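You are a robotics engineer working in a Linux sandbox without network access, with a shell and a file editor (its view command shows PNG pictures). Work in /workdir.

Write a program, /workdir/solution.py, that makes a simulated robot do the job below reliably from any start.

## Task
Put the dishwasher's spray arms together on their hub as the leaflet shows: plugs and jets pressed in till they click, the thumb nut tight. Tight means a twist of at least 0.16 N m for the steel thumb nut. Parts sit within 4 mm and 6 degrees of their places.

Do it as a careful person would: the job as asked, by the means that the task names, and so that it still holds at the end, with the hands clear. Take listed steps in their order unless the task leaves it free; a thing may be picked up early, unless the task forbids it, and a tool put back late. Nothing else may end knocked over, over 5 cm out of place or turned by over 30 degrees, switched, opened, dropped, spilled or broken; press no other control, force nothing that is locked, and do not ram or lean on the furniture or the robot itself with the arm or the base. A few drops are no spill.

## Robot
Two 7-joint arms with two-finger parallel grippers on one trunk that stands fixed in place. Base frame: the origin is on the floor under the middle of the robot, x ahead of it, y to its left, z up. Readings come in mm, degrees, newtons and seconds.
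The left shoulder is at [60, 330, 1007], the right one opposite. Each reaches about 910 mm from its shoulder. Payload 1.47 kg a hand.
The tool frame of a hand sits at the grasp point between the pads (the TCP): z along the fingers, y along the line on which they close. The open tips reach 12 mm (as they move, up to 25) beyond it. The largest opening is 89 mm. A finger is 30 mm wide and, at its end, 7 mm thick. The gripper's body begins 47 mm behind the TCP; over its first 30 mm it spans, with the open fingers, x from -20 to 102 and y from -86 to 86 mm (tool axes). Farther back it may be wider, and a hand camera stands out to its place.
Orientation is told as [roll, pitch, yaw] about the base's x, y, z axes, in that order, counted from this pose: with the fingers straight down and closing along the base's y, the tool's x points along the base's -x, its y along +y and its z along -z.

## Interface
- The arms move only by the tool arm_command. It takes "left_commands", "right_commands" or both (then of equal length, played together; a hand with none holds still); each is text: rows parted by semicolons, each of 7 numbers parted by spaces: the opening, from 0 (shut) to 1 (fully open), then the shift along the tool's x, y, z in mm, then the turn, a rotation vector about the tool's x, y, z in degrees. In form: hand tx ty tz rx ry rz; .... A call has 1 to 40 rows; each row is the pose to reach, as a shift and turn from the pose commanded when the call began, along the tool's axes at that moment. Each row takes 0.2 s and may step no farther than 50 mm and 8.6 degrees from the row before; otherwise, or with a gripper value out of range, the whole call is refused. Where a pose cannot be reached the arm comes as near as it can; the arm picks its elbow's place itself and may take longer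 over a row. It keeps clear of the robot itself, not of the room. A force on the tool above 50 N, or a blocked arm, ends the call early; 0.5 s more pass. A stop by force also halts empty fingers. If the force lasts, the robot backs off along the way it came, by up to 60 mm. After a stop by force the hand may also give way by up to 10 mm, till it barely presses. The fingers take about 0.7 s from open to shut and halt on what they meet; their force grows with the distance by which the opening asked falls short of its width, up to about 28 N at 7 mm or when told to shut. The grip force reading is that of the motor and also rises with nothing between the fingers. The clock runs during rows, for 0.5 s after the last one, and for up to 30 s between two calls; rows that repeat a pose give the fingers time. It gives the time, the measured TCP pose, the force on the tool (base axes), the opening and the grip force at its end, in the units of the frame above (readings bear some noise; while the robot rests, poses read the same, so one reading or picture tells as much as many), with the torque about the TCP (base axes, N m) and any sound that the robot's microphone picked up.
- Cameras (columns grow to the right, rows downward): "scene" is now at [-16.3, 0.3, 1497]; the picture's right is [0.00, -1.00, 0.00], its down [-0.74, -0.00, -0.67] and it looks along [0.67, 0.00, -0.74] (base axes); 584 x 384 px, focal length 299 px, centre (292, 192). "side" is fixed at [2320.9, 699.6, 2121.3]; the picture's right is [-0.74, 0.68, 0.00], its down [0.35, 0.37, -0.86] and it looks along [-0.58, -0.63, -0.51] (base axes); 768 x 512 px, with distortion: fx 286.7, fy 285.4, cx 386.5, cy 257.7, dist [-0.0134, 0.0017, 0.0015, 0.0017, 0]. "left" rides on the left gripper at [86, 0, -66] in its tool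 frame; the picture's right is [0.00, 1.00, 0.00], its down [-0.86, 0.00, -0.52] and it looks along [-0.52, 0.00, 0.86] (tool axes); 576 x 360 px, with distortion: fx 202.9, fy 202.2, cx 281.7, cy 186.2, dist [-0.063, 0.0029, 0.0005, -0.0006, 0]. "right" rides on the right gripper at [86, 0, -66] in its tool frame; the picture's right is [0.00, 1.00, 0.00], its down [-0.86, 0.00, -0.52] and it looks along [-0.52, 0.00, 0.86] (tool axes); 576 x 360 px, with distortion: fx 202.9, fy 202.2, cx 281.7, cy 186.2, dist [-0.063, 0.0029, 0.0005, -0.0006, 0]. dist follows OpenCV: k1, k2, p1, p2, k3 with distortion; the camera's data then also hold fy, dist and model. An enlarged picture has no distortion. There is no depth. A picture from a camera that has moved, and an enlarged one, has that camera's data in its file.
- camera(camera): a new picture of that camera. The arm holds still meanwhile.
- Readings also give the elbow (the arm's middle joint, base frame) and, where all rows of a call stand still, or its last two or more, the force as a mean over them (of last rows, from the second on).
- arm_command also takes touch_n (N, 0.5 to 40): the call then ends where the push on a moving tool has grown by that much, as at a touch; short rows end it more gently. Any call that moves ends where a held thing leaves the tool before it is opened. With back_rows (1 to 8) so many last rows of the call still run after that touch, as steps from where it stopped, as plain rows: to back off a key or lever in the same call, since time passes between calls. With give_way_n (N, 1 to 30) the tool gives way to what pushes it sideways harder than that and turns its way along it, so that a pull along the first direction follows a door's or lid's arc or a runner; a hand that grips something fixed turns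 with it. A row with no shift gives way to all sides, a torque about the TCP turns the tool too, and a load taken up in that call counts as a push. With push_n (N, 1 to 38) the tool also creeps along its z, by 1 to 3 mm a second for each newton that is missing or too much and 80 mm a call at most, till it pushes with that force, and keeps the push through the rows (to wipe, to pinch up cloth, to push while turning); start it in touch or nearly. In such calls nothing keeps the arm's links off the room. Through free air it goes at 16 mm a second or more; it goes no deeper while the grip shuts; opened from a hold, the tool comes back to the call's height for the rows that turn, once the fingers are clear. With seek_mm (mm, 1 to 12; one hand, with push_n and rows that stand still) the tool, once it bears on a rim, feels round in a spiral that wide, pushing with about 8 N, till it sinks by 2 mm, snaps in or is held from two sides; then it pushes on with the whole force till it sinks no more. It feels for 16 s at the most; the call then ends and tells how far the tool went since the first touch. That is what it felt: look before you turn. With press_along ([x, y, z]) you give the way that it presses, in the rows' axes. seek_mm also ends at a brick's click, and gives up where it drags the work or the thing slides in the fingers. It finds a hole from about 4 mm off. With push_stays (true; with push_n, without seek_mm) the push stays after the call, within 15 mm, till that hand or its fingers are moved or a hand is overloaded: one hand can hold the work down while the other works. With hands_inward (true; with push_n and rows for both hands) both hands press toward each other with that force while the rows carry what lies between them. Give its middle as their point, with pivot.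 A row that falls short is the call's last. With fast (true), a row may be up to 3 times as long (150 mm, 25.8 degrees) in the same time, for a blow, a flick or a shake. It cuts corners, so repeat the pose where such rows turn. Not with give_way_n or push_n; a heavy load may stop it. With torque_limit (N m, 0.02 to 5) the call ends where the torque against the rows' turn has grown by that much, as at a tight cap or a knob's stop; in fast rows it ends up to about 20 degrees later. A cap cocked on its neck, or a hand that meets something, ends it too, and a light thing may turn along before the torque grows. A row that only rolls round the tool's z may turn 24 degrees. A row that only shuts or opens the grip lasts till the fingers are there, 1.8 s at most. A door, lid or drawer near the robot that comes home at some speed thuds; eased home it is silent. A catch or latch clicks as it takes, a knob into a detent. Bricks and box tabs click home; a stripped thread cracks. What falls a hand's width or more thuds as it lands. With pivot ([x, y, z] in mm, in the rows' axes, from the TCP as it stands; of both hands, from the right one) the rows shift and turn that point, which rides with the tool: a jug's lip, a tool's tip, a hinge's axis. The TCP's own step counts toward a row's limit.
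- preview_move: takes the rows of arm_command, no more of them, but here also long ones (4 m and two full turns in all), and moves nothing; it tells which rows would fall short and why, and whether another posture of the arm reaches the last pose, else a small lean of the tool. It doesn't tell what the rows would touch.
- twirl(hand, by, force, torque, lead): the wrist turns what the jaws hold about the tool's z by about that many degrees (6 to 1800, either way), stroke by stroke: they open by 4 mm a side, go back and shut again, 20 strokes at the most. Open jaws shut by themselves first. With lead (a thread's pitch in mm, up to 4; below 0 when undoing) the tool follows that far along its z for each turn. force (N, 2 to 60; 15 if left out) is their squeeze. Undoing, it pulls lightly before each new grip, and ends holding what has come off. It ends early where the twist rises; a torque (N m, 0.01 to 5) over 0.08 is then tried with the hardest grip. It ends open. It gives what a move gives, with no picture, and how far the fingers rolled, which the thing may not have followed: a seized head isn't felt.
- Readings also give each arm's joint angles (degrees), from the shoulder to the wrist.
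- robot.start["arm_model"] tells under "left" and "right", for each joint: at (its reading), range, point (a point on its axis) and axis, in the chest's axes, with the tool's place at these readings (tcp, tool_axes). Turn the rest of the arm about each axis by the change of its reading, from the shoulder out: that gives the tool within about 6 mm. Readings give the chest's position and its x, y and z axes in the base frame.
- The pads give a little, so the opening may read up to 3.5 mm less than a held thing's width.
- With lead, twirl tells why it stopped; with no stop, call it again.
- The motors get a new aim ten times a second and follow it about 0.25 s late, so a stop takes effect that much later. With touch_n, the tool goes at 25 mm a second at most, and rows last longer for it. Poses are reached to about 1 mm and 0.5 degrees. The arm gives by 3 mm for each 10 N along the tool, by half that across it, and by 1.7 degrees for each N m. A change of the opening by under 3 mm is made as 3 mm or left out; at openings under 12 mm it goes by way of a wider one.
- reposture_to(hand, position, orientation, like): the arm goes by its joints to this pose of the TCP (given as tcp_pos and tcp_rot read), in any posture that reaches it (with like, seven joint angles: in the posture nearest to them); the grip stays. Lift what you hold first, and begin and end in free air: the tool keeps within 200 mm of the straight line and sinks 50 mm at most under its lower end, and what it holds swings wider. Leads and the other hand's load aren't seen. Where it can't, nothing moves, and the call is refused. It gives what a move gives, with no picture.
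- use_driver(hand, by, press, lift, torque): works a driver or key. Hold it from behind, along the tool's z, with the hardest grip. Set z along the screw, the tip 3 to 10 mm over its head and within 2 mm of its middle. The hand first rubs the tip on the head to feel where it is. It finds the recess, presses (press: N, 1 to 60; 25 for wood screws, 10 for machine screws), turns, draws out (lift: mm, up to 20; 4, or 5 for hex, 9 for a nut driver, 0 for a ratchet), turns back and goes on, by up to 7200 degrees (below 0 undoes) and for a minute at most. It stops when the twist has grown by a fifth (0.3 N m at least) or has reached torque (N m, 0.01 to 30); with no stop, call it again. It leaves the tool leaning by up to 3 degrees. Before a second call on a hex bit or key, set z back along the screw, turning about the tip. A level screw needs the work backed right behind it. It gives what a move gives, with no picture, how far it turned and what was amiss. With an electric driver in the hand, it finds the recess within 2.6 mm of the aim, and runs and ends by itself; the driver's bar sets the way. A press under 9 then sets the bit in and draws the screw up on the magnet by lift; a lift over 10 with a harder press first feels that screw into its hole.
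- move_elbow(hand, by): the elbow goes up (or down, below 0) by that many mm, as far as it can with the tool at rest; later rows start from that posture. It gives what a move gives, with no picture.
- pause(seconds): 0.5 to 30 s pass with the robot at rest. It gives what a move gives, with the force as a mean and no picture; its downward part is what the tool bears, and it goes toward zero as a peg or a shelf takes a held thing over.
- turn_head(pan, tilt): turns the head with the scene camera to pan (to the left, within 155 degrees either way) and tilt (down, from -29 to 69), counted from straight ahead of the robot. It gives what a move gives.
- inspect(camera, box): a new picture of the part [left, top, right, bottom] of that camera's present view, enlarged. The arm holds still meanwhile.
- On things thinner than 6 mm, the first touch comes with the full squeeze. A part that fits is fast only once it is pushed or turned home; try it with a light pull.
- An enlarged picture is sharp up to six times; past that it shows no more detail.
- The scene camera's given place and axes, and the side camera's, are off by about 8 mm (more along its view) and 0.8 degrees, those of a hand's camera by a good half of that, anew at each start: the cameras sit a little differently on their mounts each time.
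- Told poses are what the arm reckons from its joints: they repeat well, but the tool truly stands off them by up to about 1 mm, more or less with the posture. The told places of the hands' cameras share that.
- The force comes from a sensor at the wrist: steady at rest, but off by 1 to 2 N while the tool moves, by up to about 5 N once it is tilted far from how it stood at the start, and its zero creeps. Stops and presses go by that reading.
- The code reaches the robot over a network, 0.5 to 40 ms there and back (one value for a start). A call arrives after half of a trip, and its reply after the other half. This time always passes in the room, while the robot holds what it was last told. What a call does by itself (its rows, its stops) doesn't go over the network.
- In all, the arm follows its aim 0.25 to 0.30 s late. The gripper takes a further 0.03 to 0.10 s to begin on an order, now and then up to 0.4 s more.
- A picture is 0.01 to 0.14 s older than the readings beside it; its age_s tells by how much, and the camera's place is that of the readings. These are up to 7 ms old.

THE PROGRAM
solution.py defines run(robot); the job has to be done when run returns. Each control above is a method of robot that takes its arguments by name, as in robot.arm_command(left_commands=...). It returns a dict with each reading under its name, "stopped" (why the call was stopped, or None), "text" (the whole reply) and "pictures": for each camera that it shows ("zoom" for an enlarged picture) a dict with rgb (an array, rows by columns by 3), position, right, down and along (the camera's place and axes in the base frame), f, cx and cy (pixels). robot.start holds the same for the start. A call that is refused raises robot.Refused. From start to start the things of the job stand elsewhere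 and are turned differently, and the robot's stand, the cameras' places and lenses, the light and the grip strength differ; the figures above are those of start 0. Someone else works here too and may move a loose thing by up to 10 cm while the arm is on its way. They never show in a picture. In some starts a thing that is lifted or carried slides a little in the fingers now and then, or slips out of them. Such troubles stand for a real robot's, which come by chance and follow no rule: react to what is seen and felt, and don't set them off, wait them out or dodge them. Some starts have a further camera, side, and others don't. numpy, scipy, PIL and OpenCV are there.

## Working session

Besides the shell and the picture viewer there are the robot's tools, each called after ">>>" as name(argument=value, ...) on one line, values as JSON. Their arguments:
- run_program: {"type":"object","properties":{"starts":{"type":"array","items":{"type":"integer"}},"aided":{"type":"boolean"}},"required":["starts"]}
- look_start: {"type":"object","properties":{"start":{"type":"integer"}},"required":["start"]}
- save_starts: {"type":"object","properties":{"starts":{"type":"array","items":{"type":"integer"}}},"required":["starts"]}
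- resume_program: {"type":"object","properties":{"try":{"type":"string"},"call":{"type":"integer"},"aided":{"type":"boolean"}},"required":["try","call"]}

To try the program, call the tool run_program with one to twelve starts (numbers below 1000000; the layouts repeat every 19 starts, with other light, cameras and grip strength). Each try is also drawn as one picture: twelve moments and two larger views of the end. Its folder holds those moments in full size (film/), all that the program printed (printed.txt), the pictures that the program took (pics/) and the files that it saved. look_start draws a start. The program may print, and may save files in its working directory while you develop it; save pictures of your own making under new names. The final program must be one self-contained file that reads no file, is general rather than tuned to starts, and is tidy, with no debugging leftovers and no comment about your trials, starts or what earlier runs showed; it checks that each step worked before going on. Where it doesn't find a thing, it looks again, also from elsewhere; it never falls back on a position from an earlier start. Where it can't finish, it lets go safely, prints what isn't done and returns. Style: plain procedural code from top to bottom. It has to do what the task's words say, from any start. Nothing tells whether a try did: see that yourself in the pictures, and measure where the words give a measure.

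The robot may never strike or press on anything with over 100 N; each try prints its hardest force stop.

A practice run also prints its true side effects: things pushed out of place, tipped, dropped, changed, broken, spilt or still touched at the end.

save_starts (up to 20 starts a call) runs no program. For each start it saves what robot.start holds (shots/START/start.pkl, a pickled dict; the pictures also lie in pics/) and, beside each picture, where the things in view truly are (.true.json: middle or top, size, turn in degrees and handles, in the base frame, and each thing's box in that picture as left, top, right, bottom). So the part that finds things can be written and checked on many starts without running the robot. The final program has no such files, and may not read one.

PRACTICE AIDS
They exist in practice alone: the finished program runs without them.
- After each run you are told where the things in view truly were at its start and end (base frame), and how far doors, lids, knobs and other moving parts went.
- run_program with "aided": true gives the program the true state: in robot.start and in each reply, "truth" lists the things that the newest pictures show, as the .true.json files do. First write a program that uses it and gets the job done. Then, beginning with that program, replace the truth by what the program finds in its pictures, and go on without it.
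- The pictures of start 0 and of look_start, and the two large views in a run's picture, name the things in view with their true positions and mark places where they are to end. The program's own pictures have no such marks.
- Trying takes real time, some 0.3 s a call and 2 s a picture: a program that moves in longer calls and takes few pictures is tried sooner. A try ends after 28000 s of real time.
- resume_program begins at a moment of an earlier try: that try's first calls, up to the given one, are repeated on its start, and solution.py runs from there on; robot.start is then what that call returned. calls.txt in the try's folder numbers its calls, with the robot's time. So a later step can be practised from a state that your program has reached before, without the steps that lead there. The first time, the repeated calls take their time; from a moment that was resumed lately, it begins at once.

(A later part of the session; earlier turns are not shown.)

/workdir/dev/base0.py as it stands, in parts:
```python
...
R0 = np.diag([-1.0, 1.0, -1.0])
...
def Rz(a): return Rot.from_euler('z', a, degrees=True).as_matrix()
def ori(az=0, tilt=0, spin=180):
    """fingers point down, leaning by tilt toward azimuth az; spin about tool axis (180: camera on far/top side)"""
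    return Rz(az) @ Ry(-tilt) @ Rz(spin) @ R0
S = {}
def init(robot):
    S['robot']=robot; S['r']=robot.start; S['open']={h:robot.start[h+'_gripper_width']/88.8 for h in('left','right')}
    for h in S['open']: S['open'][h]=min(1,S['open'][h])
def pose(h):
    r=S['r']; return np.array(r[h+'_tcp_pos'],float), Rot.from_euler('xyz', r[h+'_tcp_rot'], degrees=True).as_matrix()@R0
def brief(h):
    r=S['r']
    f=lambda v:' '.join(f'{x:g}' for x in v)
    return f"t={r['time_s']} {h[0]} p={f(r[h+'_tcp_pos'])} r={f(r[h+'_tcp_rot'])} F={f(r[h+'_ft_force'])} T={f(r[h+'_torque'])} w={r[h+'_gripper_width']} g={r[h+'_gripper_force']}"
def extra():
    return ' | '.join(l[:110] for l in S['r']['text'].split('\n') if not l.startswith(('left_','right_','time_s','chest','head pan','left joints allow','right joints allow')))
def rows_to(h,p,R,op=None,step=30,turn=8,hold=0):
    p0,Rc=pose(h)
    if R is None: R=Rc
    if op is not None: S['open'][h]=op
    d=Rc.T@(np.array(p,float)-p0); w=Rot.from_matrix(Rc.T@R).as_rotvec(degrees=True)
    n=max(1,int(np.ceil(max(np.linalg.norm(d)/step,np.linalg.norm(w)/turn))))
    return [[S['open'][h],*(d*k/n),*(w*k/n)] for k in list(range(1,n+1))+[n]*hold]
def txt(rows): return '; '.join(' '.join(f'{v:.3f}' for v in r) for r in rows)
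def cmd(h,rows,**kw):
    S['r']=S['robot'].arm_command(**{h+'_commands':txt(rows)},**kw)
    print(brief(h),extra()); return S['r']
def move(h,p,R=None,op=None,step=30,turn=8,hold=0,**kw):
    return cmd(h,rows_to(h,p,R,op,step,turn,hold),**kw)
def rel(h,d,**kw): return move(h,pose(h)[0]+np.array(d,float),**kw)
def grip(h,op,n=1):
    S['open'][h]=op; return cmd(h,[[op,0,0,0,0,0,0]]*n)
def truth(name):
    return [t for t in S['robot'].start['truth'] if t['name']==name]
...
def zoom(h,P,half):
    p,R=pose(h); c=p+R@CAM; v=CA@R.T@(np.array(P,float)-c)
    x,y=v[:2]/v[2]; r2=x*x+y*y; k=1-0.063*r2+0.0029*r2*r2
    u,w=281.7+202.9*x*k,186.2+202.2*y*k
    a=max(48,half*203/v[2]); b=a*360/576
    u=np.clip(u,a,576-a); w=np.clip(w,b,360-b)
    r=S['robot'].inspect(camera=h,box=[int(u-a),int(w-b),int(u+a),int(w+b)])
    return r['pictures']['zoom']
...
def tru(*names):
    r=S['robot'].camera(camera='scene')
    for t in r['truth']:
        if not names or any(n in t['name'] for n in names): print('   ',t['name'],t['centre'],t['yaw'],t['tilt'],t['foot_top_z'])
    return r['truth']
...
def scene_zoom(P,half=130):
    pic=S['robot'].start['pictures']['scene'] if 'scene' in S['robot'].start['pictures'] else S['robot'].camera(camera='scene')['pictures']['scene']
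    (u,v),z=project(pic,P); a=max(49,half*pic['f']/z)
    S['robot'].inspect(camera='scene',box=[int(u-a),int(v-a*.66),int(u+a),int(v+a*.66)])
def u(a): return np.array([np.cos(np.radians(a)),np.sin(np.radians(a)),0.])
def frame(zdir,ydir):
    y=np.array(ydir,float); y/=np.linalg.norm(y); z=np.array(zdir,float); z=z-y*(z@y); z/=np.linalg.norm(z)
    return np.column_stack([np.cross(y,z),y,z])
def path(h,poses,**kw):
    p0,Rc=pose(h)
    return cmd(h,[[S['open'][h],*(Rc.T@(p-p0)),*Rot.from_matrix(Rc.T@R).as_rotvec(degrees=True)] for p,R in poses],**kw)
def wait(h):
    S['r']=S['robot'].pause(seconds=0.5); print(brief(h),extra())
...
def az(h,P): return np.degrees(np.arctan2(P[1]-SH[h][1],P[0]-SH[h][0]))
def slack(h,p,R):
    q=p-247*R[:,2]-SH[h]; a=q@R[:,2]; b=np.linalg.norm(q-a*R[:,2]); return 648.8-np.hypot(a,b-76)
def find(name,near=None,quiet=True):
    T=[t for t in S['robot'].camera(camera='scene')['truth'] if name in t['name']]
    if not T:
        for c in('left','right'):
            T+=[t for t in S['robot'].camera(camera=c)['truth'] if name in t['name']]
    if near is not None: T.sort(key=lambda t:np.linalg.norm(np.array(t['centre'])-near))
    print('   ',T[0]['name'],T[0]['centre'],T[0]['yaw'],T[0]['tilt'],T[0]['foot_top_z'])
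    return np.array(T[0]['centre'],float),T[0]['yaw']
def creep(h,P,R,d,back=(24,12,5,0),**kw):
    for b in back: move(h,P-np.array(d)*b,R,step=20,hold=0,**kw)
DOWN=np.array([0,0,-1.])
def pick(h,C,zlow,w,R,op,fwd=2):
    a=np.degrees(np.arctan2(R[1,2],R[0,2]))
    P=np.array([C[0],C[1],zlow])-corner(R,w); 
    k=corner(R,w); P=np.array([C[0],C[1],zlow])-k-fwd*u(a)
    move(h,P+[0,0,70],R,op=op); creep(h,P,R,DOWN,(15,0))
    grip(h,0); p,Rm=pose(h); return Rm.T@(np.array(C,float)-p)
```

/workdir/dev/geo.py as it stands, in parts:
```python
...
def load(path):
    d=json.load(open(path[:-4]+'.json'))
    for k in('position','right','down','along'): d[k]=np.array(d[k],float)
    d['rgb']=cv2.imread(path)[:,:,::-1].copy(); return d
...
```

```bash
cd /workdir; cat > dev/kin.py <<'EOF'
import numpy as np,pickle
from scipy.spatial.transform import Rotation as Rot
from scipy.optimize import least_squares
M=pickle.load(open('/workdir/shots/0/start.pkl','rb'))['arm_model']
def fk(h,q,pts=False):
    m=M[h]; P=np.array(m['point'],float); A=np.array(m['axis'],float); t=np.array(m['tcp'],float); R=np.array(m['tool_axes'],float).T
    for i in range(7):
        G=Rot.from_rotvec(A[i]/np.linalg.norm(A[i])*(q[i]-m['at'][i]),degrees=True).as_matrix(); o=P[i].copy()
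        P[i+1:]=(P[i+1:]-o)@G.T+o; A[i+1:]=A[i+1:]@G.T; t=G@(t-o)+o; R=G@R
    c=np.array([0,0,1007.])
    return (t+c,R,P+c) if pts else (t+c,R)
def ik(h,p,R,q0,w=0.01):
    def f(q):
        t,Q=fk(h,q); return np.r_[t-p,3*Rot.from_matrix(Q@R.T).as_rotvec(degrees=True),w*(q-q0),0.05*q[2]]
    rg=np.array(M[h]['range']); s=least_squares(f,np.clip(q0,rg[:,0]+1,rg[:,1]-1),bounds=rg.T); return s.x.round(1),np.abs(s.fun[:6]).max().round(2)
EOF
cat > /tmp/a.py <<'EOF'
import sys; sys.path.insert(0,'/workdir/dev')
from kin import *
from base0 import ori
for s in range(19):
    st=pickle.load(open(f'shots/{s}/start.pkl','rb')); print(s,st['left_joint angles'],st['right_joint angles'])
for h,p in(('left',[480,300,980]),('right',[480,-300,980])):
    for t in (0,31): print(h,t,ik(h,np.array(p),ori(0,t,180),np.array([0,0,0,110,0,50,0.])))
EOF
python3 /tmp/a.py
```

```text
0 [39.0, -16.4, -14.8, 123.7, -4.3, 72.3, -153.8] [94.0, -46.2, -59.9, 124.0, -38.9, 85.0, -131.9]
1 [46.8, -13.3, -7.8, 110.8, -1.8, 82.4, -140.5] [80.0, -31.4, -45.2, 116.5, -21.9, 87.1, -139.4]
2 [22.2, 0.0, 5.4, 113.3, 0.1, 66.6, -152.4] [79.1, -33.4, -45.3, 119.8, -23.2, 85.5, -139.1]
3 [77.2, -23.3, -47.7, 126.5, -18.2, 70.7, -141.9] [-27.5, 7.7, -13.3, 90.6, 1.8, 82.0, 139.1]
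4 [35.6, -26.2, -15.6, 121.4, -6.8, 83.9, -157.9] [83.0, -21.8, -50.9, 121.8, -17.5, 73.1, -140.6]
5 [39.8, -13.9, -13.9, 118.7, -3.4, 74.9, -152.7] [95.3, -37.1, -67.2, 122.7, -34.9, 76.4, -137.6]
6 [37.0, -21.7, -14.8, 117.3, -5.4, 83.8, -156.2] [81.8, -28.7, -46.7, 114.8, -20.6, 86.1, -139.5]
7 [39.2, -16.6, -14.8, 121.9, -4.4, 74.3, -153.8] [80.8, -29.6, -48.4, 122.8, -22.2, 78.7, -139.0]
8 [39.3, -12.1, -13.6, 125.5, -3.1, 66.3, -152.8] [82.2, -25.4, -49.1, 119.8, -19.4, 78.2, -139.9]
9 [27.7, -1.3, 5.0, 109.4, 0.1, 71.9, -147.4] [-58.3, -20.7, 45.5, 126.5, 15.6, 69.0, 159.4]
10 [52.1, -9.4, -22.7, 116.0, -3.8, 72.7, -149.2] [81.1, -26.8, -70.4, 119.0, -26.4, 72.5, -158.6]
11 [42.2, -14.0, -4.2, 111.0, -1.0, 83.0, -141.7] [104.8, -43.7, -70.1, 116.7, -40.9, 83.4, -132.9]
12 [37.5, -6.5, -18.5, 120.5, -2.2, 65.6, -160.0] [81.8, -26.6, -48.8, 120.3, -20.1, 78.7, -139.6]
13 [39.8, -13.9, -13.7, 115.2, -3.3, 78.2, -152.8] [-71.3, 24.2, 93.7, 110.0, -25.3, 73.3, -149.6]
14 [43.6, -16.9, -6.7, 117.8, -1.9, 78.9, -142.4] [82.1, -31.8, -46.1, 114.5, -22.3, 88.8, -138.8]
15 [39.1, -16.5, -14.8, 123.0, -4.4, 73.0, -153.8] [81.5, -27.7, -50.5, 126.0, -22.0, 73.6, -139.1]
16 [40.0, -13.2, -13.5, 114.7, -3.1, 78.2, -152.5] [79.4, -33.2, -45.7, 120.3, -23.3, 84.6, -139.0]
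17 [27.2, -5.6, 2.3, 114.7, 0.2, 70.9, -150.6] [77.7, -36.0, -44.6, 122.4, -24.5, 85.4, -138.9]
18 [38.7, -17.6, -15.2, 125.5, -4.8, 71.6, -154.3] [-55.4, -15.4, 7.5, 118.1, 2.1, 77.2, 131.4]
left 0 (array([  3.9,  -9.6,   0.2, 125.2,   0. ,  64.4,   4.1]), np.float64(0.0))
left 31 (array([  4. , -28.6,   0.5, 154.2,  -5.2,  23.6,   8.7]), np.float64(0.0))
right 0 (array([  3.9,  -9.7,   0.2, 125.2,   0. ,  64.4,   4.1]), np.float64(0.0))
right 31 (array([  4. , -28.6,   0.5, 154.3,  -5.2,  23.6,   8.7]), np.float64(0.0))
```

```bash
cd /workdir; cat >> dev/base0.py <<'EOF'
def rpy(R): return [float(v) for v in Rot.from_matrix(R@R0).as_euler('xyz',degrees=True)]
def home(h):
    s=1 if h=='left' else -1
    S['r']=S['robot'].reposture_to(hand=h,position=[500,300*s,980],orientation=rpy(ori(0,15,180)),like=[4,-15,0,135,0,45,4]); print(brief(h),S['r'][h+'_joint angles'])
def about(ax,deg): return Rot.from_rotvec(np.array(ax,float)*deg,degrees=True).as_matrix()
EOF
cat > dev/p1.py <<'EOF'
def run(robot):
    init(robot); L='left'; Rr='right'
    T=lambda n,i=0:np.array(truth(n)[i]['centre'],float)
    hub=T('spray arm hub')
    home(Rr); home(L)
    R=ori(az(L,hub),40,180); P=np.array([hub[0],hub[1],800])-R[:,2]*12
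    move(L,P-R[:,2]*120+[0,0,30],R,op=0.5); move(L,P-R[:,2]*40,R); move(L,P,R,step=15); grip(L,0)
    goal=np.array([750,100,805.]); d=goal-hub; G=pose(L)[0]+d
    for i in range(5):
        e=G-pose(L)[0]; e[2]=0
        if np.linalg.norm(e)<3: break
        rel(L,e,step=8,hold=1)
    f=np.array(S['r']['left_ft_force']); rel(L,f*0.9,hold=1)
    grip(L,0.5); move(L,pose(L)[0]-R[:,2]*120+[0,0,30],R); move(L,[480,350,950],ori(-15,20,180))
    hub,_=find('hub')
    a=az(Rr,hub)
    ring=T('bearing ring'); ring[2]=744
    off=pick(Rr,ring,745.5,40,ori(10,40,180),0.62)
    rel(Rr,[0,0,160]); R=ori(a,40,180); P=np.array([hub[0],hub[1],872])-R@off; print(slack(Rr,P,R))
    creep(Rr,P,R,DOWN); rel(Rr,[0,0,-85],step=8,touch_n=5); grip(Rr,0.62); move(Rr,pose(Rr)[0]-R[:,2]*60+[0,0,30],R); move(Rr,[500,-330,950],ori(0,30,180))
    find('ring')
    th=T('thick wash arm'); th[2]=744; yaw=truth('thick wash arm')[0]['yaw']
    off=pick(L,th,762,48,ori(yaw,25,180),0.72,0)
    rel(L,[0,0,150]); R=ori(a-90,25,180); P=np.array([hub[0],hub[1],872])-R@off; print(slack(L,P,R))
    creep(L,P,R,DOWN); rel(L,[0,0,-84],step=8,touch_n=6); grip(L,0.72); rel(L,[0,0,90]); move(L,[450,500,980],ori(-15,20,180))
    print('PLUGS')
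    plugs=sorted(truth('end plug'),key=lambda t:t['centre'][1]); ty=truth('bearing ring')[0]['yaw']
    for k,t in enumerate(plugs):
        hub,ya=find('thick'); hub[2]=806
        d0=u(ty+90 if k==0 else ty-90); d1=u(ya+180 if k==0 else ya)
        c=np.array(t['centre'],float); tip=c+d0*14.5
        # closing axis across the plug; camera toward +y
        R=frame([0,0,-1],u(ty)); R=about(u(ty+90),-10)@R
        P=c+d0*(3.5-2-15)-R[:,2]*14
        move(Rr,P+[0,0,90],R,op=0.6); creep(Rr,P,R,DOWN,(15,0)); grip(Rr,0); off=pose(Rr)[1].T@(tip-pose(Rr)[0])
        rel(Rr,[0,0,130])
        R=about(u(ya+180),-33)@Rz(ya+90-ty)@R
        end=hub-d1*205; P=end-d1*4-R@off; print('slack',slack(Rr,P,R),R[:,2])
        move(Rr,P-d1*25+[0,0,80],R); creep(Rr,P,R,d1,(20,10,4,0))
        robot.camera(camera=Rr); scene_zoom(end,100)
        rel(Rr,d1*14,step=2,touch_n=3)
        cmd(Rr,[[0,0,0,0,0,0,0]]*8,push_n=20,press_along=[float(x) for x in pose(Rr)[1].T@d1])
        wait(Rr)
        grip(Rr,0.5); move(Rr,pose(Rr)[0]-R[:,2]*60,R); rel(Rr,[0,0,40]); move(Rr,[550,-200,950],R)
        find('plug',end); find('hub')
EOF
cat dev/base0.py dev/p1.py > solution.py
cat > dev/log.sh <<'EOF'
#!/bin/bash
# usage: log.sh from to  (latest run)
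d=$(ls -d /workdir/runs/* | tail -1); cut -c1-260 $d/printed.txt | sed 's/ T=[^w]* w=/ w=/' | sed -n "$1,$2p"; tail -1 $d/calls.txt
EOF
chmod +x dev/log.sh
```

```text
(no output)
```

>>> run_program(starts=[3], aided=true)

```text
start 3: the program ran to its end; ended at 126 s after 84 calls; force stops 0; side effects: none; picture: runs/013_start3/film.png
truly, at the start (base frame, mm): spray arm hub middle [761.0, 236.0, 805.0], turned -90.0 degrees; bearing ring middle [601.0, -70.0, 750.0], turned -7.0 degrees; thick wash arm middle [606.0, 275.0, 763.0], turned -88.0 degrees; thin rinse arm middle [536.0, 273.0, 762.0], turned -88.0 degrees; end plug middle [662.0, -79.0, 761.0], turned -7.0 degrees; end plug middle [654.0, -148.0, 761.0], turned 173.0 degrees; blue rinse jet middle [725.0, -86.0, 758.0], turned -7.0 degrees; blue rinse jet middle [771.0, -162.0, 758.0], turned -7.0 degrees; yellow rinse jet middle [717.0, -156.0, 758.0], turned -7.0 degrees; yellow rinse jet middle [779.0, -93.0, 758.0], turned -7.0 degrees; steel thumb nut middle [592.0, -143.0, 753.0], turned -7.0 degrees; spray arm tray middle [572.0, 274.0, 747.0], turned -88.0 degrees
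truly, at the end (base frame, mm): spray arm hub middle [742.0, 100.0, 805.0], turned -85.0 degrees; bearing ring middle [742.0, 100.0, 781.0], turned 18.0 degrees; thick wash arm middle [743.0, 99.0, 806.0], turned -58.0 degrees; thin rinse arm middle [536.0, 273.0, 762.0], turned -88.0 degrees; end plug middle [631.0, 277.0, 806.0], turned -148.0 degrees; end plug middle [853.0, -78.0, 806.0], turned 32.0 degrees; blue rinse jet middle [725.0, -86.0, 758.0], turned -7.0 degrees; blue rinse jet middle [771.0, -162.0, 758.0], turned -7.0 degrees; yellow rinse jet middle [717.0, -156.0, 758.0], turned -7.0 degrees; yellow rinse jet middle [779.0, -93.0, 758.0], turned -7.0 degrees; steel thumb nut middle [592.0, -143.0, 753.0], turned -7.0 degrees; jet tray middle [691.0, -118.0, 747.0], turned -97.0 degrees; spray arm tray middle [572.0, 274.0, 747.0], turned -88.0 degrees
9 0.1 -0.06 w=32.8 g=27.3 heard: snap
t=92.5 r p=845.8 -87.1 816.6 r=42.9 -0.6 -59 F=7 -10.7 -0.8 T=-0.14 -0.01 -0.11 w=32.8 g=28.0 
t=93.9 r p=845.9 -87.2 816.6 r=42.9 -0.6 -59 F=0.3 0 0.3 T=0 0.02 0.01 w=44.5 g=0.1 
t=94.9 r p=806.2 -96.4 859.4 r=43.3 0.5 -57 F=0.5 0.2 0.6 T=-0.04 0.06 0.01 w=44.5 g=0.0 
t=95.9 r p=805.4 -96.9 899 r=43.2 0.6 -57 F=0.4 0.2 0.3 T=-0.05 0.04 0 w=44.5 g=0.1 
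t=98.5 r p=550.7 -199.1 950.5 r=42.7 -0.1 -58 F=0.4 0.4 0.4 T=-0.04 0.06 0 w=44.5 g=0.1 
    end plug [847.0, -71.0, 806.0] 31.0 90 [783.0, 829.0]
    spray arm hub [739.0, 106.0, 805.0] -86.0 0 [740.0, 869.0]
    thick wash arm [738.0, 107.0, 806.0] -59.0 0 [787.0, 825.0]
t=100.6 r p=662 -65.2 866.1 r=10 0.2 -97.1 F=0.2 0.2 0.2 T=-0.02 0.01 0 w=53.6 g=0.1 
t=102.0 r p=661.6 -65.8 789.1 r=10.3 -0.3 -97 F=0.3 0.2 0.4 T=-0.03 0.03 0 w=53.6 g=0.1 
t=102.7 r p=661.1 -65 776 r=9.9 0.2 -97 F=0.2 0.4 0.8 T=-0.03 0.03 0 w=53.6 g=0.1 
t=103.6 r p=660.6 -65.2 775.4 r=9.8 0.2 -97 F=0.4 0.3 0.4 T=0 0.02 0 w=32.8 g=28.0 
t=105.2 r p=660 -65.2 904.8 r=9.6 0.1 -97 F=0.2 0.1 0 T=-0.02 0.04 0 w=32.8 g=28.0 
slack 25.163365698555708 [ 0.58458669  0.35125512 -0.7313537 ]
t=108.8 r p=594.1 326.4 896.9 r=43.3 0 -58.9 F=0.4 0.3 0.4 T=-0.07 0.07 -0.01 w=32.8 g=28.4 
t=110.4 r p=597.1 322.5 816.8 r=43.1 0 -58.9 F=0.1 0.4 0.3 T=-0.06 0.04 -0.03 w=32.8 g=28.2 
t=111.8 r p=602.3 313.3 816.3 r=42.7 0 -59.1 F=0.1 0.3 0.3 T=-0.06 0.03 -0.03 w=32.8 g=28.1 
t=112.6 r p=604.1 308.4 815.5 r=43.2 -0.2 -59 F=0.2 0.3 0.2 T=-0.05 0.05 0 w=32.8 g=28.4 
t=113.3 r p=607 304.9 816.6 r=43.1 -0.1 -59 F=0.3 0.2 0.3 T=-0.05 0.05 0 w=32.8 g=27.8 
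t=115.5 r p=613.2 295.4 816.3 r=42.7 0 -59 F=0.2 0.3 0.1 T=-0.04 0.03 -0.01 w=32.8 g=27.9 stopped in row 8 (right hand): the force on the tool changed by as much as was asked; the commanded pose now l
t=117.6 r p=615.8 283.8 817.3 r=42.9 0.7 -57.9 F=-7.1 11.9 -0.5 T=0 0.11 0.1 w=32.8 g=27.6 
t=118.7 r p=615.8 283.8 817.3 r=42.9 0.7 -57.9 F=-7.2 11.8 -0.6 T=0.01 0.09 0.1 w=32.8 g=28.2 
t=120.0 r p=615.8 283.6 817.3 r=42.9 0.7 -57.9 F=0.2 0.4 0.5 T=-0.07 0.05 -0.02 w=44.5 g=0.0 
t=121.1 r p=590 252.6 859.8 r=43.1 -0.7 -60.1 F=0.2 0.4 0.5 T=-0.08 0.03 -0.03 w=44.5 g=0.1 
t=122.2 r p=590.1 253 900.1 r=43.1 -0.7 -60.1 F=0.3 0.3 0.6 T=-0.05 0.05 -0.02 w=44.5 g=0.0 
t=126.1 r p=549.7 -200.1 950.9 r=43.1 -0.2 -59.1 F=0.5 -0.1 0.5 T=-0.02 0.06 0.01 w=44.5 g=0.1 
    end plug [631.0, 277.0, 806.0] -148.0 90 [783.0, 828.0]
    spray arm hub [742.0, 100.0, 805.0] -85.0 0 [740.0, 869.0]
```

```bash
cd /workdir; dev/log.sh 1 2; dev/log.sh '/ring/' '/ring/' | head -1;  dev/log.sh '/PLUGS/' '$' | head -22
```

```text
t=3.4 r p=500.2 -300.1 979.7 r=0 14.9 179.9 F=0.2 -0.2 0.1 w=88.9 g=0.1 [4.7, -16.1, -0.4, 136.1, -1.7, 45.2, 5.5]
t=7.0 l p=500.4 300.4 979.3 r=0 14.9 -180 F=-1 -0.2 0 w=88.9 g=0.0 [3.9, -16.0, 0.3, 136.1, -1.5, 45.1, 5.2]
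84 126.1 s camera
    bearing ring [742.0, 100.0, 781.0] 17.0 0 [775.0, 787.0]
PLUGS
    thick wash arm [743.0, 100.0, 806.0] -58.0 0 [787.0, 825.0]
t=75.8 r p=650.6 -162 864.2 r=10 -0.4 -97.1 F=0.4 0.1 0.5 w=54.9 g=0.1 
t=77.1 r p=649.6 -161.6 789.6 r=9.9 0.1 -97.3 F=0.5 0 0.5 w=54.9 g=0.0 
t=77.8 r p=649.8 -160.7 775 r=9.9 0.1 -96.8 F=0.2 0.2 0.4 w=54.9 g=0.0 
t=79.5 r p=649.5 -161.1 774.6 r=9.9 0.1 -96.8 F=0.3 0.2 0.3 w=32.8 g=27.8 
t=81.0 r p=649.7 -160.9 904.8 r=9.8 0.1 -96.8 F=0.3 0.2 -0.3 w=32.8 g=27.7 
slack 33.52603198518693 [ 0.57836741  0.36140407 -0.7313537 ]
t=83.2 r p=873.4 -127.2 896.3 r=42.9 -0.4 -58.1 F=0.3 0.1 -0.2 w=32.8 g=27.9 
t=84.8 r p=871.3 -123.5 815.6 r=43.2 0.1 -58.1 F=0.2 0.3 0.3 w=32.8 g=27.5 
t=85.7 r p=865.6 -115.6 815.9 r=43.2 0.1 -58.1 F=0.4 0.3 0 w=32.8 g=28.1 
t=86.5 r p=861.4 -108.5 815.8 r=42.8 0.2 -57.7 F=0.2 0.5 0.1 w=32.8 g=28.1 
t=87.4 r p=860.9 -106.5 815.8 r=42.8 0.2 -58.2 F=0.6 0.3 0.1 w=32.8 g=27.7 
t=89.4 r p=853.2 -94.4 816.3 r=42.8 0.1 -58.2 F=0.2 0 0.2 w=32.8 g=27.4 
t=91.5 r p=845.8 -87.2 816.8 r=42.9 -0.6 -59 F=7.1 -11.7 -0.2 w=32.8 g=27.3 heard: snap
t=92.5 r p=845.8 -87.1 816.6 r=42.9 -0.6 -59 F=7 -10.7 -0.8 w=32.8 g=28.0 
t=93.9 r p=845.9 -87.2 816.6 r=42.9 -0.6 -59 F=0.3 0 0.3 w=44.5 g=0.1 
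t=94.9 r p=806.2 -96.4 859.4 r=43.3 0.5 -57 F=0.5 0.2 0.6 w=44.5 g=0.0 
t=95.9 r p=805.4 -96.9 899 r=43.2 0.6 -57 F=0.4 0.2 0.3 w=44.5 g=0.1 
t=98.5 r p=550.7 -199.1 950.5 r=42.7 -0.1 -58 F=0.4 0.4 0.4 w=44.5 g=0.1 
    end plug [847.0, -71.0, 806.0] 31.0 90 [783.0, 829.0]
    spray arm hub [739.0, 106.0, 805.0] -86.0 0 [740.0, 869.0]
```

```bash
cd /workdir; cat > dev/p2.py <<'EOF'
def run(robot):
    init(robot); L='left'; Rr='right'
    hub=np.array([742.5,99.7,806]); ya=-58
    # both hands press the plugs with shut fingertips
    P={}; D={L:u(ya),Rr:u(ya+180)}
    for h in (L,Rr):
        d=D[h]; back=hub-d*224
        z=DOWN*np.cos(np.radians(30))+d*np.sin(np.radians(30))
        R=frame(z,np.cross(d,DOWN)*(-1 if h==L else 1)); 
        if h==Rr: R=frame([0,0,-1],u(ya+90)); R=about(d,-38)@about(u(ya+90),-20)@R
        else: R=ori(ya,25,180)
        c=max(([s,0,24.4] for s in(-15,15)),key=lambda c:(R@c)@d)
        P[h]=back-R@c-d*6; print(h,slack(h,P[h],R),R[:,2])
        move(h,P[h]-d*15+[0,0,80],R,op=0); creep(h,P[h],R,d,(15,0))
    scene_zoom(hub,300)
    for h in (L,Rr): rel(h,D[h]*12,step=2,touch_n=3)
    for i in range(8):
        S['r']=robot.arm_command(**{h+'_commands':txt(rows_to(h,pose(h)[0]+D[h]*4,None,hold=2)) for h in D})
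        print(brief(L),'\n',brief(Rr),extra())
    S['r']=robot.arm_command(**{h+'_commands':txt(rows_to(h,pose(h)[0]-D[h]*50,None,step=8)) for h in D})
    for h in D: rel(h,[0,0,90])
    move(Rr,[500,-330,950],ori(0,30,180))
    tru('plug','hub')
    print('THIN')
    th=np.array([536,273,744.])
    off=pick(L,th,760,36,ori(-88,25,180),0.6,0)
    rel(L,[0,0,150]); R=ori(ya,25,180); P=np.array([hub[0],hub[1],872])-R@off; print(slack(L,P,R))
    creep(L,P,R,DOWN); rel(L,[0,0,-47],step=6,touch_n=6); grip(L,0.6); rel(L,[0,0,90]); move(L,[450,500,980],ori(-15,20,180))
    hub,yt=find('thin')
    print('JET')
    jet=np.array([725,-86,746.])
    R=ori(15,40,180)
    off=pick(Rr,jet,757,16,R,0.4,1); robot.camera(camera=Rr); zoom(Rr,jet+[0,0,15],30)
    rel(Rr,[0,0,30],step=5); rel(Rr,[0,0,110]);  zoom(Rr,pose(Rr)[0]+R[:,2]*20,30); scene_zoom(pose(Rr)[0],40)
    s=hub+u(yt)*170; s[2]=825+29
    R=ori(az(Rr,s),40,180); P=s+[0,0,3]-R@off; print(slack(Rr,P,R))
    creep(Rr,P,R,DOWN); zoom(Rr,s,30); find('blue',s)
    rel(Rr,[0,0,-16],step=2,touch_n=3); find('blue',s)
    for i in range(12):
        r=rel(Rr,[0,0,-2.5],hold=2)
        if 'heard' in r['text']: break
    find('blue',s); find('thin'); find('hub')
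EOF
cat dev/base0.py dev/p2.py > solution.py
```

```text
(no output)
```

>>> resume_program(try="013_start3", call=84, aided=true)

```text
start 3: the program ran to its end; ended at 205 s after 66 calls; force stops 0; side effects: sa jet0 is still touched; picture: runs/014_start3/film.png
truly, at the start (base frame, mm): spray arm hub middle [761.0, 236.0, 805.0], turned -90.0 degrees; bearing ring middle [601.0, -70.0, 750.0], turned -7.0 degrees; thick wash arm middle [606.0, 275.0, 763.0], turned -88.0 degrees; thin rinse arm middle [536.0, 273.0, 762.0], turned -88.0 degrees; end plug middle [662.0, -79.0, 761.0], turned -7.0 degrees; end plug middle [654.0, -148.0, 761.0], turned 173.0 degrees; blue rinse jet middle [725.0, -86.0, 758.0], turned -7.0 degrees; blue rinse jet middle [771.0, -162.0, 758.0], turned -7.0 degrees; yellow rinse jet middle [717.0, -156.0, 758.0], turned -7.0 degrees; yellow rinse jet middle [779.0, -93.0, 758.0], turned -7.0 degrees; steel thumb nut middle [592.0, -143.0, 753.0], turned -7.0 degrees; spray arm tray middle [572.0, 274.0, 747.0], turned -88.0 degrees
truly, at the end (base frame, mm): spray arm hub middle [743.0, 100.0, 805.0], turned -85.0 degrees; bearing ring middle [742.0, 101.0, 781.0], turned 18.0 degrees; thick wash arm middle [743.0, 100.0, 806.0], turned -58.0 degrees; thin rinse arm middle [743.0, 100.0, 844.0], turned -57.0 degrees; end plug middle [632.0, 277.0, 807.0], turned -147.0 degrees; end plug middle [854.0, -77.0, 804.0], turned 33.0 degrees; blue rinse jet middle [836.0, -43.0, 850.0], turned 0.0 degrees; blue rinse jet middle [771.0, -162.0, 758.0], turned -7.0 degrees; yellow rinse jet middle [717.0, -156.0, 758.0], turned -7.0 degrees; steel thumb nut middle [592.0, -143.0, 753.0], turned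 -7.0 degrees; jet tray middle [691.0, -118.0, 747.0], turned -97.0 degrees; leaflet middle [1018.0, 233.0, 873.0], turned -97.0 degrees; spray arm tray middle [572.0, 274.0, 747.0], turned -88.0 degrees
0.07 w=53.6 g=0.0 
t=178.6 l p=451.1 501.2 979.5 r=0.3 20.3 164.7 F=-1 -0.5 -0.3 T=0.09 -0.17 0.05 w=53.6 g=0.1 
    thin rinse arm [743.0, 100.0, 843.0] -58.0 0 [825.0, 861.0]
JET
t=181.5 r p=720.1 -87.4 854.5 r=-0.1 39.6 -165.2 F=0.7 -0.6 0.6 T=0.07 0.09 0.05 w=35.9 g=0.1 
t=182.8 r p=718.6 -87.5 800.8 r=0 40.1 -164.6 F=0.4 -0.3 0.8 T=0.02 0.09 0.03 w=35.9 g=0.1 
t=183.7 r p=720.2 -87.2 786.7 r=0 40.1 -165.1 F=0.5 -0.5 0.7 T=0.06 0.11 0.06 w=35.9 g=0.1 
t=184.6 r p=720.8 -88.2 786.6 r=0 40.1 -165.1 F=0.6 -0.4 0.7 T=0.03 0.11 0.06 w=15.6 g=27.8 
t=186.6 r p=720.1 -87.7 816.3 r=0 40.1 -165.1 F=0.7 -0.2 0.4 T=0.01 0.11 0.04 w=15.6 g=28.3 
t=187.9 r p=719.8 -88.2 925.3 r=0 40 -165.1 F=0.5 -0.3 0.5 T=0.03 0.1 0.03 w=15.6 g=28.3 
45.31127150742418
t=189.8 r p=829.7 -45.8 923 r=0.2 40.4 -159.7 F=0.5 -0.2 0.5 T=0.01 0.09 0.03 w=15.6 g=28.2 
t=190.5 r p=829.8 -47.6 909.9 r=0.1 39.9 -159.8 F=0.5 -0.3 1 T=0.02 0.13 0.05 w=15.6 g=27.8 
t=191.2 r p=828.7 -46.5 902.5 r=0.1 39.9 -159.8 F=0.7 -0.4 0.8 T=0.03 0.12 0.05 w=15.6 g=27.6 
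t=192.0 r p=828.5 -46.5 897.3 r=0.1 39.9 -159.3 F=0.4 0 0.7 T=-0.01 0.1 0.02 w=15.6 g=27.6 
    blue rinse jet [833.0, -45.0, 869.0] 0.0 0 [857.0, 882.0]
t=194.6 r p=828.7 -46.4 881 r=0 39.9 -159.3 F=0.1 0 1.3 T=0.03 0.09 0.04 w=15.6 g=27.8 stopped in row 8 (right hand): the force on the tool changed by as much as was asked; the commanded pose now l
    blue rinse jet [833.0, -45.0, 853.0] 0.0 0 [841.0, 866.0]
t=195.7 r p=829.1 -46.2 880.6 r=0 40.1 -159.3 F=0.1 -0.2 3.6 T=0.04 0.09 0.05 w=15.6 g=28.4 
t=196.8 r p=829.6 -46.1 880.4 r=-0.2 40.3 -159.4 F=-0.3 0.7 5.3 T=0.06 0.11 0.04 w=15.6 g=28.2 
t=198.0 r p=829.4 -46.2 880.2 r=-0.2 40.4 -159.4 F=0 0.7 7.1 T=0.05 0.12 0.03 w=15.6 g=27.8 
t=199.1 r p=829.7 -46 879.6 r=-0.2 40.6 -159.4 F=-0.3 0.5 8.7 T=0.08 0.1 0.04 w=15.6 g=28.1 
t=200.2 r p=830.1 -45.7 879.3 r=-0.2 40.7 -159.4 F=-0.4 0.5 10.1 T=0.09 0.09 0.05 w=15.6 g=28.1 
t=201.4 r p=830 -45.4 879.2 r=-0.1 40.9 -159.4 F=0 0.4 11.7 T=0.03 0.07 0.02 w=15.6 g=28.2 
t=202.5 r p=830.5 -45 878.8 r=-0.1 41.1 -159.4 F=-0.4 0.5 13.8 T=0.05 0.05 0.04 w=15.6 g=27.8 
t=203.6 r p=831.3 -44.8 878.8 r=-0.2 41.3 -159.4 F=-0.5 1 15.6 T=0.06 0.06 0.03 w=15.6 g=27.8 
t=204.7 r p=831.3 -44.7 877.8 r=-0.4 41.4 -159.6 F=-0.5 0.9 16.4 T=0.15 0.12 0.03 w=16.1 g=27.7 heard: snap
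    blue rinse jet [836.0, -43.0, 850.0] 0.0 2 [837.0, 863.0]
    thin rinse arm [743.0, 100.0, 844.0] -57.0 3 [814.0, 873.0]
    spray arm hub [743.0, 100.0, 805.0] -85.0 0 [740.0, 869.0]
```

```bash
cd /workdir; dev/log.sh 1 '/THIN/' | cut -c1-150 | awk 'NR<12 || NR>14' | head -34;  dev/log.sh '/JET/' '$' | head -20 | cut -c1-150
```

```text
left 224.77917090418407 [ 0.22395356 -0.35840061 -0.90630779]
t=128.6 l p=599.5 328.8 901.4 r=0.1 24.9 121.9 F=-1 -0.4 -1 w=0.0 g=22.8 
t=130.0 l p=600.4 326.9 822.3 r=0.1 25 121.9 F=-0.8 -0.8 -0.3 w=0.0 g=22.1 
t=130.7 l p=607.9 316.1 821.6 r=0.2 25 122.4 F=-0.9 -0.5 -0.4 w=0.0 g=22.8 
right 42.33555147679897 [ 0.67186649  0.01652601 -0.74048789]
t=133.4 r p=860.2 -121.6 908.2 r=39.7 -15.4 -70.4 F=0.5 0.3 1.1 w=0.0 g=23.2 
t=135.0 r p=861.1 -123.1 826.8 r=39.7 -15.4 -70.9 F=0.5 0.3 0.6 w=0.0 g=22.2 
t=136.5 r p=852.7 -109.4 827.1 r=39.6 -15.9 -70.4 F=0.4 0 0.6 w=0.0 g=22.4 
t=138.2 l p=612.3 310.7 821.8 r=0.1 25 122.3 F=-1.7 0.2 -0.2 w=0.0 g=21.9 stopped in row 6 (left hand): the force on the tool changed by as much as wa
t=139.6 r p=851.6 -107.8 827.5 r=39.6 -15.9 -70.4 F=0.7 -0.5 0.6 w=0.0 g=21.9 stopped in row 4 (right hand): the force on the tool changed by as much 
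t=140.8 l p=612.3 310.3 821.5 r=0.1 24.8 122.5 F=-3.6 3.8 -0.2 w=0.0 g=22.7 
t=143.0 l p=614.1 310.8 820.7 r=0.3 24.3 123 F=-9.7 12.3 0.2 w=0.0 g=22.0 
 t=143.0 r p=849.5 -109.6 829.3 r=39.7 -16.6 -71.2 F=4.8 -9.1 1.2 w=0.0 g=22.2 
t=144.2 l p=614.7 311 820.2 r=0.4 24 123.2 F=-13 16 1.2 w=0.0 g=21.9 
 t=144.2 r p=849.3 -109.5 830.2 r=39.7 -16.8 -71.5 F=5.5 -12.4 2.1 w=0.0 g=22.1 
t=145.3 l p=615.7 310.4 820.1 r=0.5 23.8 123.5 F=-15.9 20.1 1.9 w=0.0 g=22.3 
 t=145.3 r p=848.3 -109.9 830.8 r=39.8 -17 -71.8 F=6.7 -15.5 3.3 w=0.0 g=22.2 heard: snap
t=146.4 l p=616.9 311.2 819.3 r=0.6 23.4 123.8 F=-19.9 25.9 2.6 w=0.0 g=22.6 
 t=146.4 r p=847.2 -110 831.8 r=39.8 -17.2 -72.2 F=7.9 -19 3.5 w=0.0 g=21.4 
t=147.6 l p=618.3 311.6 818.9 r=0.6 23.2 123.9 F=-22 29.1 2.3 w=0.0 g=22.1 
 t=147.6 r p=846 -110.7 832.6 r=39.8 -17.3 -72.4 F=8.6 -21.4 3.8 w=0.0 g=22.0 
t=148.7 l p=618.9 311.9 818.5 r=0.7 22.8 124.2 F=-26.7 33.8 3.5 w=0.0 g=21.9 
 t=148.7 r p=845.5 -110.5 833.3 r=39.9 -17.5 -72.6 F=8.6 -24.7 5.1 w=0.0 g=22.2 
t=151.9 l p=601.9 325.8 910.3 r=0 25 122.3 F=-1.1 -0.9 -0.6 w=0.0 g=22.4 
t=153.4 r p=862.4 -122.6 916.3 r=39.5 -15.9 -70.4 F=0.4 -0.1 0.5 w=0.0 g=23.4 
t=157.0 r p=500 -329.8 949.3 r=-0.2 30.3 179.9 F=0.5 0 0.7 w=0.0 g=22.3 
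    spray arm hub [742.0, 100.0, 805.0] -85.0 0 [740.0, 869.0]
    end plug [633.0, 277.0, 806.0] -148.0 90 [784.0, 828.0]
    end plug [853.0, -78.0, 806.0] 32.0 90 [783.0, 829.0]
THIN
150 204.8 s camera
JET
t=181.5 r p=720.1 -87.4 854.5 r=-0.1 39.6 -165.2 F=0.7 -0.6 0.6 w=35.9 g=0.1 
t=182.8 r p=718.6 -87.5 800.8 r=0 40.1 -164.6 F=0.4 -0.3 0.8 w=35.9 g=0.1 
t=183.7 r p=720.2 -87.2 786.7 r=0 40.1 -165.1 F=0.5 -0.5 0.7 w=35.9 g=0.1 
t=184.6 r p=720.8 -88.2 786.6 r=0 40.1 -165.1 F=0.6 -0.4 0.7 w=15.6 g=27.8 
t=186.6 r p=720.1 -87.7 816.3 r=0 40.1 -165.1 F=0.7 -0.2 0.4 w=15.6 g=28.3 
t=187.9 r p=719.8 -88.2 925.3 r=0 40 -165.1 F=0.5 -0.3 0.5 w=15.6 g=28.3 
45.31127150742418
t=189.8 r p=829.7 -45.8 923 r=0.2 40.4 -159.7 F=0.5 -0.2 0.5 w=15.6 g=28.2 
t=190.5 r p=829.8 -47.6 909.9 r=0.1 39.9 -159.8 F=0.5 -0.3 1 w=15.6 g=27.8 
t=191.2 r p=828.7 -46.5 902.5 r=0.1 39.9 -159.8 F=0.7 -0.4 0.8 w=15.6 g=27.6 
t=192.0 r p=828.5 -46.5 897.3 r=0.1 39.9 -159.3 F=0.4 0 0.7 w=15.6 g=27.6 
    blue rinse jet [833.0, -45.0, 869.0] 0.0 0 [857.0, 882.0]
t=194.6 r p=828.7 -46.4 881 r=0 39.9 -159.3 F=0.1 0 1.3 w=15.6 g=27.8 stopped in row 8 (right hand): the force on the tool changed by as much as was a
    blue rinse jet [833.0, -45.0, 853.0] 0.0 0 [841.0, 866.0]
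t=195.7 r p=829.1 -46.2 880.6 r=0 40.1 -159.3 F=0.1 -0.2 3.6 w=15.6 g=28.4 
t=196.8 r p=829.6 -46.1 880.4 r=-0.2 40.3 -159.4 F=-0.3 0.7 5.3 w=15.6 g=28.2 
t=198.0 r p=829.4 -46.2 880.2 r=-0.2 40.4 -159.4 F=0 0.7 7.1 w=15.6 g=27.8 
t=199.1 r p=829.7 -46 879.6 r=-0.2 40.6 -159.4 F=-0.3 0.5 8.7 w=15.6 g=28.1 
t=200.2 r p=830.1 -45.7 879.3 r=-0.2 40.7 -159.4 F=-0.4 0.5 10.1 w=15.6 g=28.1 
```

```bash
cd /workdir; cat > dev/p3.py <<'EOF'
def run(robot):
    init(robot); L='left'; Rr='right'; S['open'][Rr]=0
    hub=np.array([742.7,100,806]); ya=-58
    z0=pose(Rr)[0][2]
    for i in range(6):
        r=rel(Rr,[0,0,-4],hold=2)
        if pose(Rr)[0][2]<z0-5: break
    tru('hub','thin','blue')
    for i in range(6):
        f=S['r']['right_ft_force'][2]
        r=rel(Rr,[0,0,max(f,3)*0.6],step=3,hold=1)
        if r['right_ft_force'][2]<2: break
    grip(Rr,0.4); rel(Rr,[0,0,50]); tru('hub','thin','blue')
    print('NUT')
    hub,_=find('hub')
    nut=np.array([592,-143,744.])
    R=ori(20,40,180)
    off=pick(Rr,nut,747,34,R,0.55,1); zoom(Rr,nut+[0,0,15],40)
    rel(Rr,[0,0,160]); a=az(Rr,hub)
    R=ori(a+30,40,180); P=np.array([hub[0],hub[1],872])-R@off; print(slack(Rr,P,R))
    creep(Rr,P,R,DOWN); zoom(Rr,P+R@off,40); find('nut')
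    rel(Rr,[0,0,-14],step=2,touch_n=3); find('nut'); scene_zoom(P,50)
    piv=[float(x) for x in off]
    for k in range(3):
        p,R=pose(Rr); w=R.T@DOWN
        cmd(Rr,[[0,0,0,0,*(w*x)] for x in np.arange(6,61,6)],pivot=piv,torque_limit=0.25,push_n=5,press_along=[float(x) for x in w]); find('nut')
        grip(Rr,0.5)
        p,R=pose(Rr); w=R.T@DOWN
        cmd(Rr,[[0.5,0,0,0,*(-w*x)] for x in np.arange(7.5,61,7.5)],pivot=piv)
        grip(Rr,0)
EOF
cat dev/base0.py dev/p3.py > solution.py
```

```text
(no output)
```

>>> resume_program(try="014_start3", call=150, aided=true)

```text
start 3: the program ran to its end; ended at 255 s after 44 calls; force stops 0; side effects: sa rinse is still touched; sa nut is still touched; picture: runs/015_start3/film.png
truly, at the start (base frame, mm): spray arm hub middle [761.0, 236.0, 805.0], turned -90.0 degrees; bearing ring middle [601.0, -70.0, 750.0], turned -7.0 degrees; thick wash arm middle [606.0, 275.0, 763.0], turned -88.0 degrees; thin rinse arm middle [536.0, 273.0, 762.0], turned -88.0 degrees; end plug middle [662.0, -79.0, 761.0], turned -7.0 degrees; end plug middle [654.0, -148.0, 761.0], turned 173.0 degrees; blue rinse jet middle [725.0, -86.0, 758.0], turned -7.0 degrees; blue rinse jet middle [771.0, -162.0, 758.0], turned -7.0 degrees; yellow rinse jet middle [717.0, -156.0, 758.0], turned -7.0 degrees; yellow rinse jet middle [779.0, -93.0, 758.0], turned -7.0 degrees; steel thumb nut middle [592.0, -143.0, 753.0], turned -7.0 degrees; spray arm tray middle [572.0, 274.0, 747.0], turned -88.0 degrees
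truly, at the end (base frame, mm): spray arm hub middle [743.0, 100.0, 805.0], turned -85.0 degrees; bearing ring middle [742.0, 101.0, 781.0], turned 18.0 degrees; thick wash arm middle [743.0, 100.0, 806.0], turned -57.0 degrees; thin rinse arm middle [743.0, 101.0, 843.0], turned -56.0 degrees; end plug middle [630.0, 276.0, 806.0], turned -147.0 degrees; end plug middle [856.0, -75.0, 806.0], turned 33.0 degrees; blue rinse jet middle [838.0, -40.0, 859.0], turned 2.0 degrees; yellow rinse jet middle [779.0, -93.0, 758.0], turned -7.0 degrees; steel thumb nut middle [743.0, 100.0, 877.0], turned -143.0 degrees; jet tray middle [691.0, -118.0, 747.0], turned -97.0 degrees; spray arm tray middle [572.0, 274.0, 747.0], turned -88.0 degrees; leaflet middle [1018.0, 233.0, 873.0], turned -97.0 degrees
ar: 1
t=223.0 r p=587.3 -145.2 775.1 r=-0.2 39.9 -160.2 F=0.3 0.1 0.6 T=-0.03 0.05 0.01 w=34.1 g=27.8 stops so far: 1
t=225.4 r p=586.9 -145.3 935.6 r=-0.3 39.9 -160.5 F=-0.1 -0.3 0.1 T=0.01 0.07 0 w=34.1 g=27.6 stops so far: 1
42.33603459186941
t=228.9 r p=739 96.4 927 r=0.1 40 -117.3 F=0.5 -0.3 0 T=-0.03 0.06 0.07 w=34.1 g=28.0 stops so far: 1
t=229.8 r p=739.6 94.5 914.5 r=0.1 40 -117.8 F=0.4 -0.2 -0.4 T=-0.02 0.07 0.07 w=34.1 g=28.1 stops so far: 1
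t=230.6 r p=739.8 95.8 907.7 r=0.1 40 -117.8 F=0.4 -0.2 -0.1 T=-0.05 0.06 0.06 w=34.1 g=28.2 stops so far: 1
t=231.3 r p=739.8 94.7 903.4 r=0.1 39.9 -117.8 F=0.3 -0.1 -0.2 T=-0.06 0.05 0.06 w=34.1 g=27.9 stops so far: 1
    steel thumb nut [742.0, 100.0, 881.0] 36.0 0 [872.0, 890.0]
t=232.8 r p=739.8 95.3 899.8 r=0.1 40 -117.8 F=0.5 0.1 1.2 T=-0.02 0.09 0.06 w=34.1 g=28.3 stops so far: 1 | stopped in row 5 (right hand): the force on the tool changed by as much as was asked; the commanded pose now l
    steel thumb nut [743.0, 100.0, 878.0] 36.0 0 [869.0, 886.0]
t=235.4 r p=737.3 99.5 899.6 r=-0.3 39.9 -177.9 F=-1 -0.8 3.8 T=0 0.06 0.04 w=34.1 g=27.6 stops so far: 1
    steel thumb nut [743.0, 100.0, 877.0] -24.0 0 [869.0, 886.0]
t=236.8 r p=737.2 99.5 899.4 r=-0.3 39.9 -177.9 F=0.5 -0.2 0.6 T=0.03 0.1 0.03 w=43.9 g=0.0 stops so far: 1
t=238.9 r p=740.7 95 896.3 r=-0.5 39.7 -118 F=0.4 -0.1 0.2 T=-0.02 0.03 0.04 w=43.9 g=0.1 stops so far: 1
t=240.3 r p=740.4 95.4 896.2 r=-0.6 39.8 -118.1 F=0.5 0 0.6 T=-0.05 0.06 0.06 w=33.5 g=27.6 stops so far: 1
t=242.9 r p=737.3 99.4 895.9 r=-0.5 40.2 -177.8 F=0.7 0.9 4 T=-0.1 0.03 0.03 w=33.5 g=27.9 stops so far: 1
    steel thumb nut [743.0, 100.0, 877.0] -83.0 0 [868.0, 886.0]
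t=243.8 r p=736.9 98.7 890.5 r=-0.4 39.9 -177.8 F=0.4 0 0.5 T=0.01 0.07 0 w=43.9 g=0.1 stops so far: 1
t=245.9 r p=739.7 95.5 890.9 r=-0.1 39.8 -117.9 F=0.4 0.1 0.7 T=-0.06 0.06 0.05 w=43.9 g=0.0 stops so far: 1
t=247.4 r p=740 95.3 891 r=-0.1 39.8 -117.9 F=0.4 -0.1 0.5 T=-0.03 0.08 0.05 w=33.5 g=27.4 stops so far: 1
t=249.9 r p=737.3 99.5 890.9 r=-0.5 39.9 -178 F=-2.1 -0.1 5.1 T=-0.08 0.06 0.04 w=33.5 g=27.5 stops so far: 1
    steel thumb nut [743.0, 100.0, 877.0] -143.0 0 [868.0, 886.0]
t=251.3 r p=737.3 99.4 890.8 r=-0.4 39.9 -178 F=0.6 0 0.7 T=0 0.12 0 w=43.9 g=0.1 stops so far: 1
t=253.4 r p=740.4 95.1 885.9 r=-0.7 39.5 -118 F=0.3 0.3 0.5 T=-0.07 0.03 0.02 w=43.9 g=0.0 stops so far: 1
t=255.0 r p=739.9 94.3 887.7 r=-0.8 39.6 -118 F=-4.3 -3.7 3.1 T=-0.07 0.08 0.06 w=34.1 g=27.9 stops so far: 1
```

```bash
cd /workdir; dev/log.sh 1 '/NUT/' | cut -c1-150 
```

```text
t=205.9 r p=831.7 -44.4 877.4 r=-0.5 41.6 -159.5 F=-0.9 0.7 19.7 w=16.1 g=27.6 
t=207.1 r p=832.4 -44.2 877.3 r=-0.4 41.9 -159.5 F=-0.6 0.6 22.8 w=16.1 g=27.9 
t=208.2 r p=832.9 -43.6 876.6 r=-0.5 42.4 -159.7 F=-0.4 0.7 25.6 w=16.1 g=27.3 
t=209.3 r p=833.3 -43.6 874.6 r=-0.6 42.5 -159.7 F=-0.4 1.3 26.9 w=16.1 g=28.3 
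t=211.0 r p=833.9 -43 876.1 r=-0.9 42.8 -159.9 F=-0.8 0.9 4.4 w=16.1 g=28.0 stops so far: 1 | stopped in row 3 (right hand): the arm was blocked (hand
t=212.1 r p=834.3 -42.5 876 r=-1 43.1 -160 F=-1 0.7 7.7 w=15.6 g=27.6 stops so far: 1
    spray arm hub [742.0, 100.0, 805.0] -85.0 0 [740.0, 869.0]
    thin rinse arm [743.0, 100.0, 844.0] -55.0 3 [816.0, 872.0]
    blue rinse jet [840.0, -40.0, 851.0] 3.0 2 [838.0, 864.0]
    blue rinse jet [771.0, -162.0, 758.0] -7.0 0 [746.0, 771.0]
t=213.3 r p=834 -42.6 876.5 r=-1 43 -159.9 F=-0.4 1 4.1 w=15.6 g=28.0 stops so far: 1
t=214.2 r p=833.8 -43.1 876.6 r=-1 42.8 -160 F=-0.6 1.9 2.9 w=15.6 g=27.7 stops so far: 1
t=215.1 r p=833.2 -43.5 876.9 r=-1 42.7 -160 F=-0.9 2.2 1.3 w=15.6 g=28.1 stops so far: 1
t=216.1 r p=834.6 -44.8 877.3 r=-0.9 42.7 -160 F=0.4 -0.1 0.5 w=35.6 g=0.1 stops so far: 1
t=217.1 r p=834.3 -44.1 927.1 r=-1 42.6 -160 F=0.4 0.1 0.6 w=35.6 g=0.0 stops so far: 1
    spray arm hub [742.0, 100.0, 805.0] -85.0 0 [740.0, 869.0]
    thin rinse arm [742.0, 100.0, 843.0] -56.0 0 [825.0, 861.0]
    blue rinse jet [838.0, -40.0, 859.0] 3.0 0 [846.0, 871.0]
    blue rinse jet [771.0, -162.0, 758.0] -7.0 0 [746.0, 771.0]
NUT
194 255.0 s arm_command
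```

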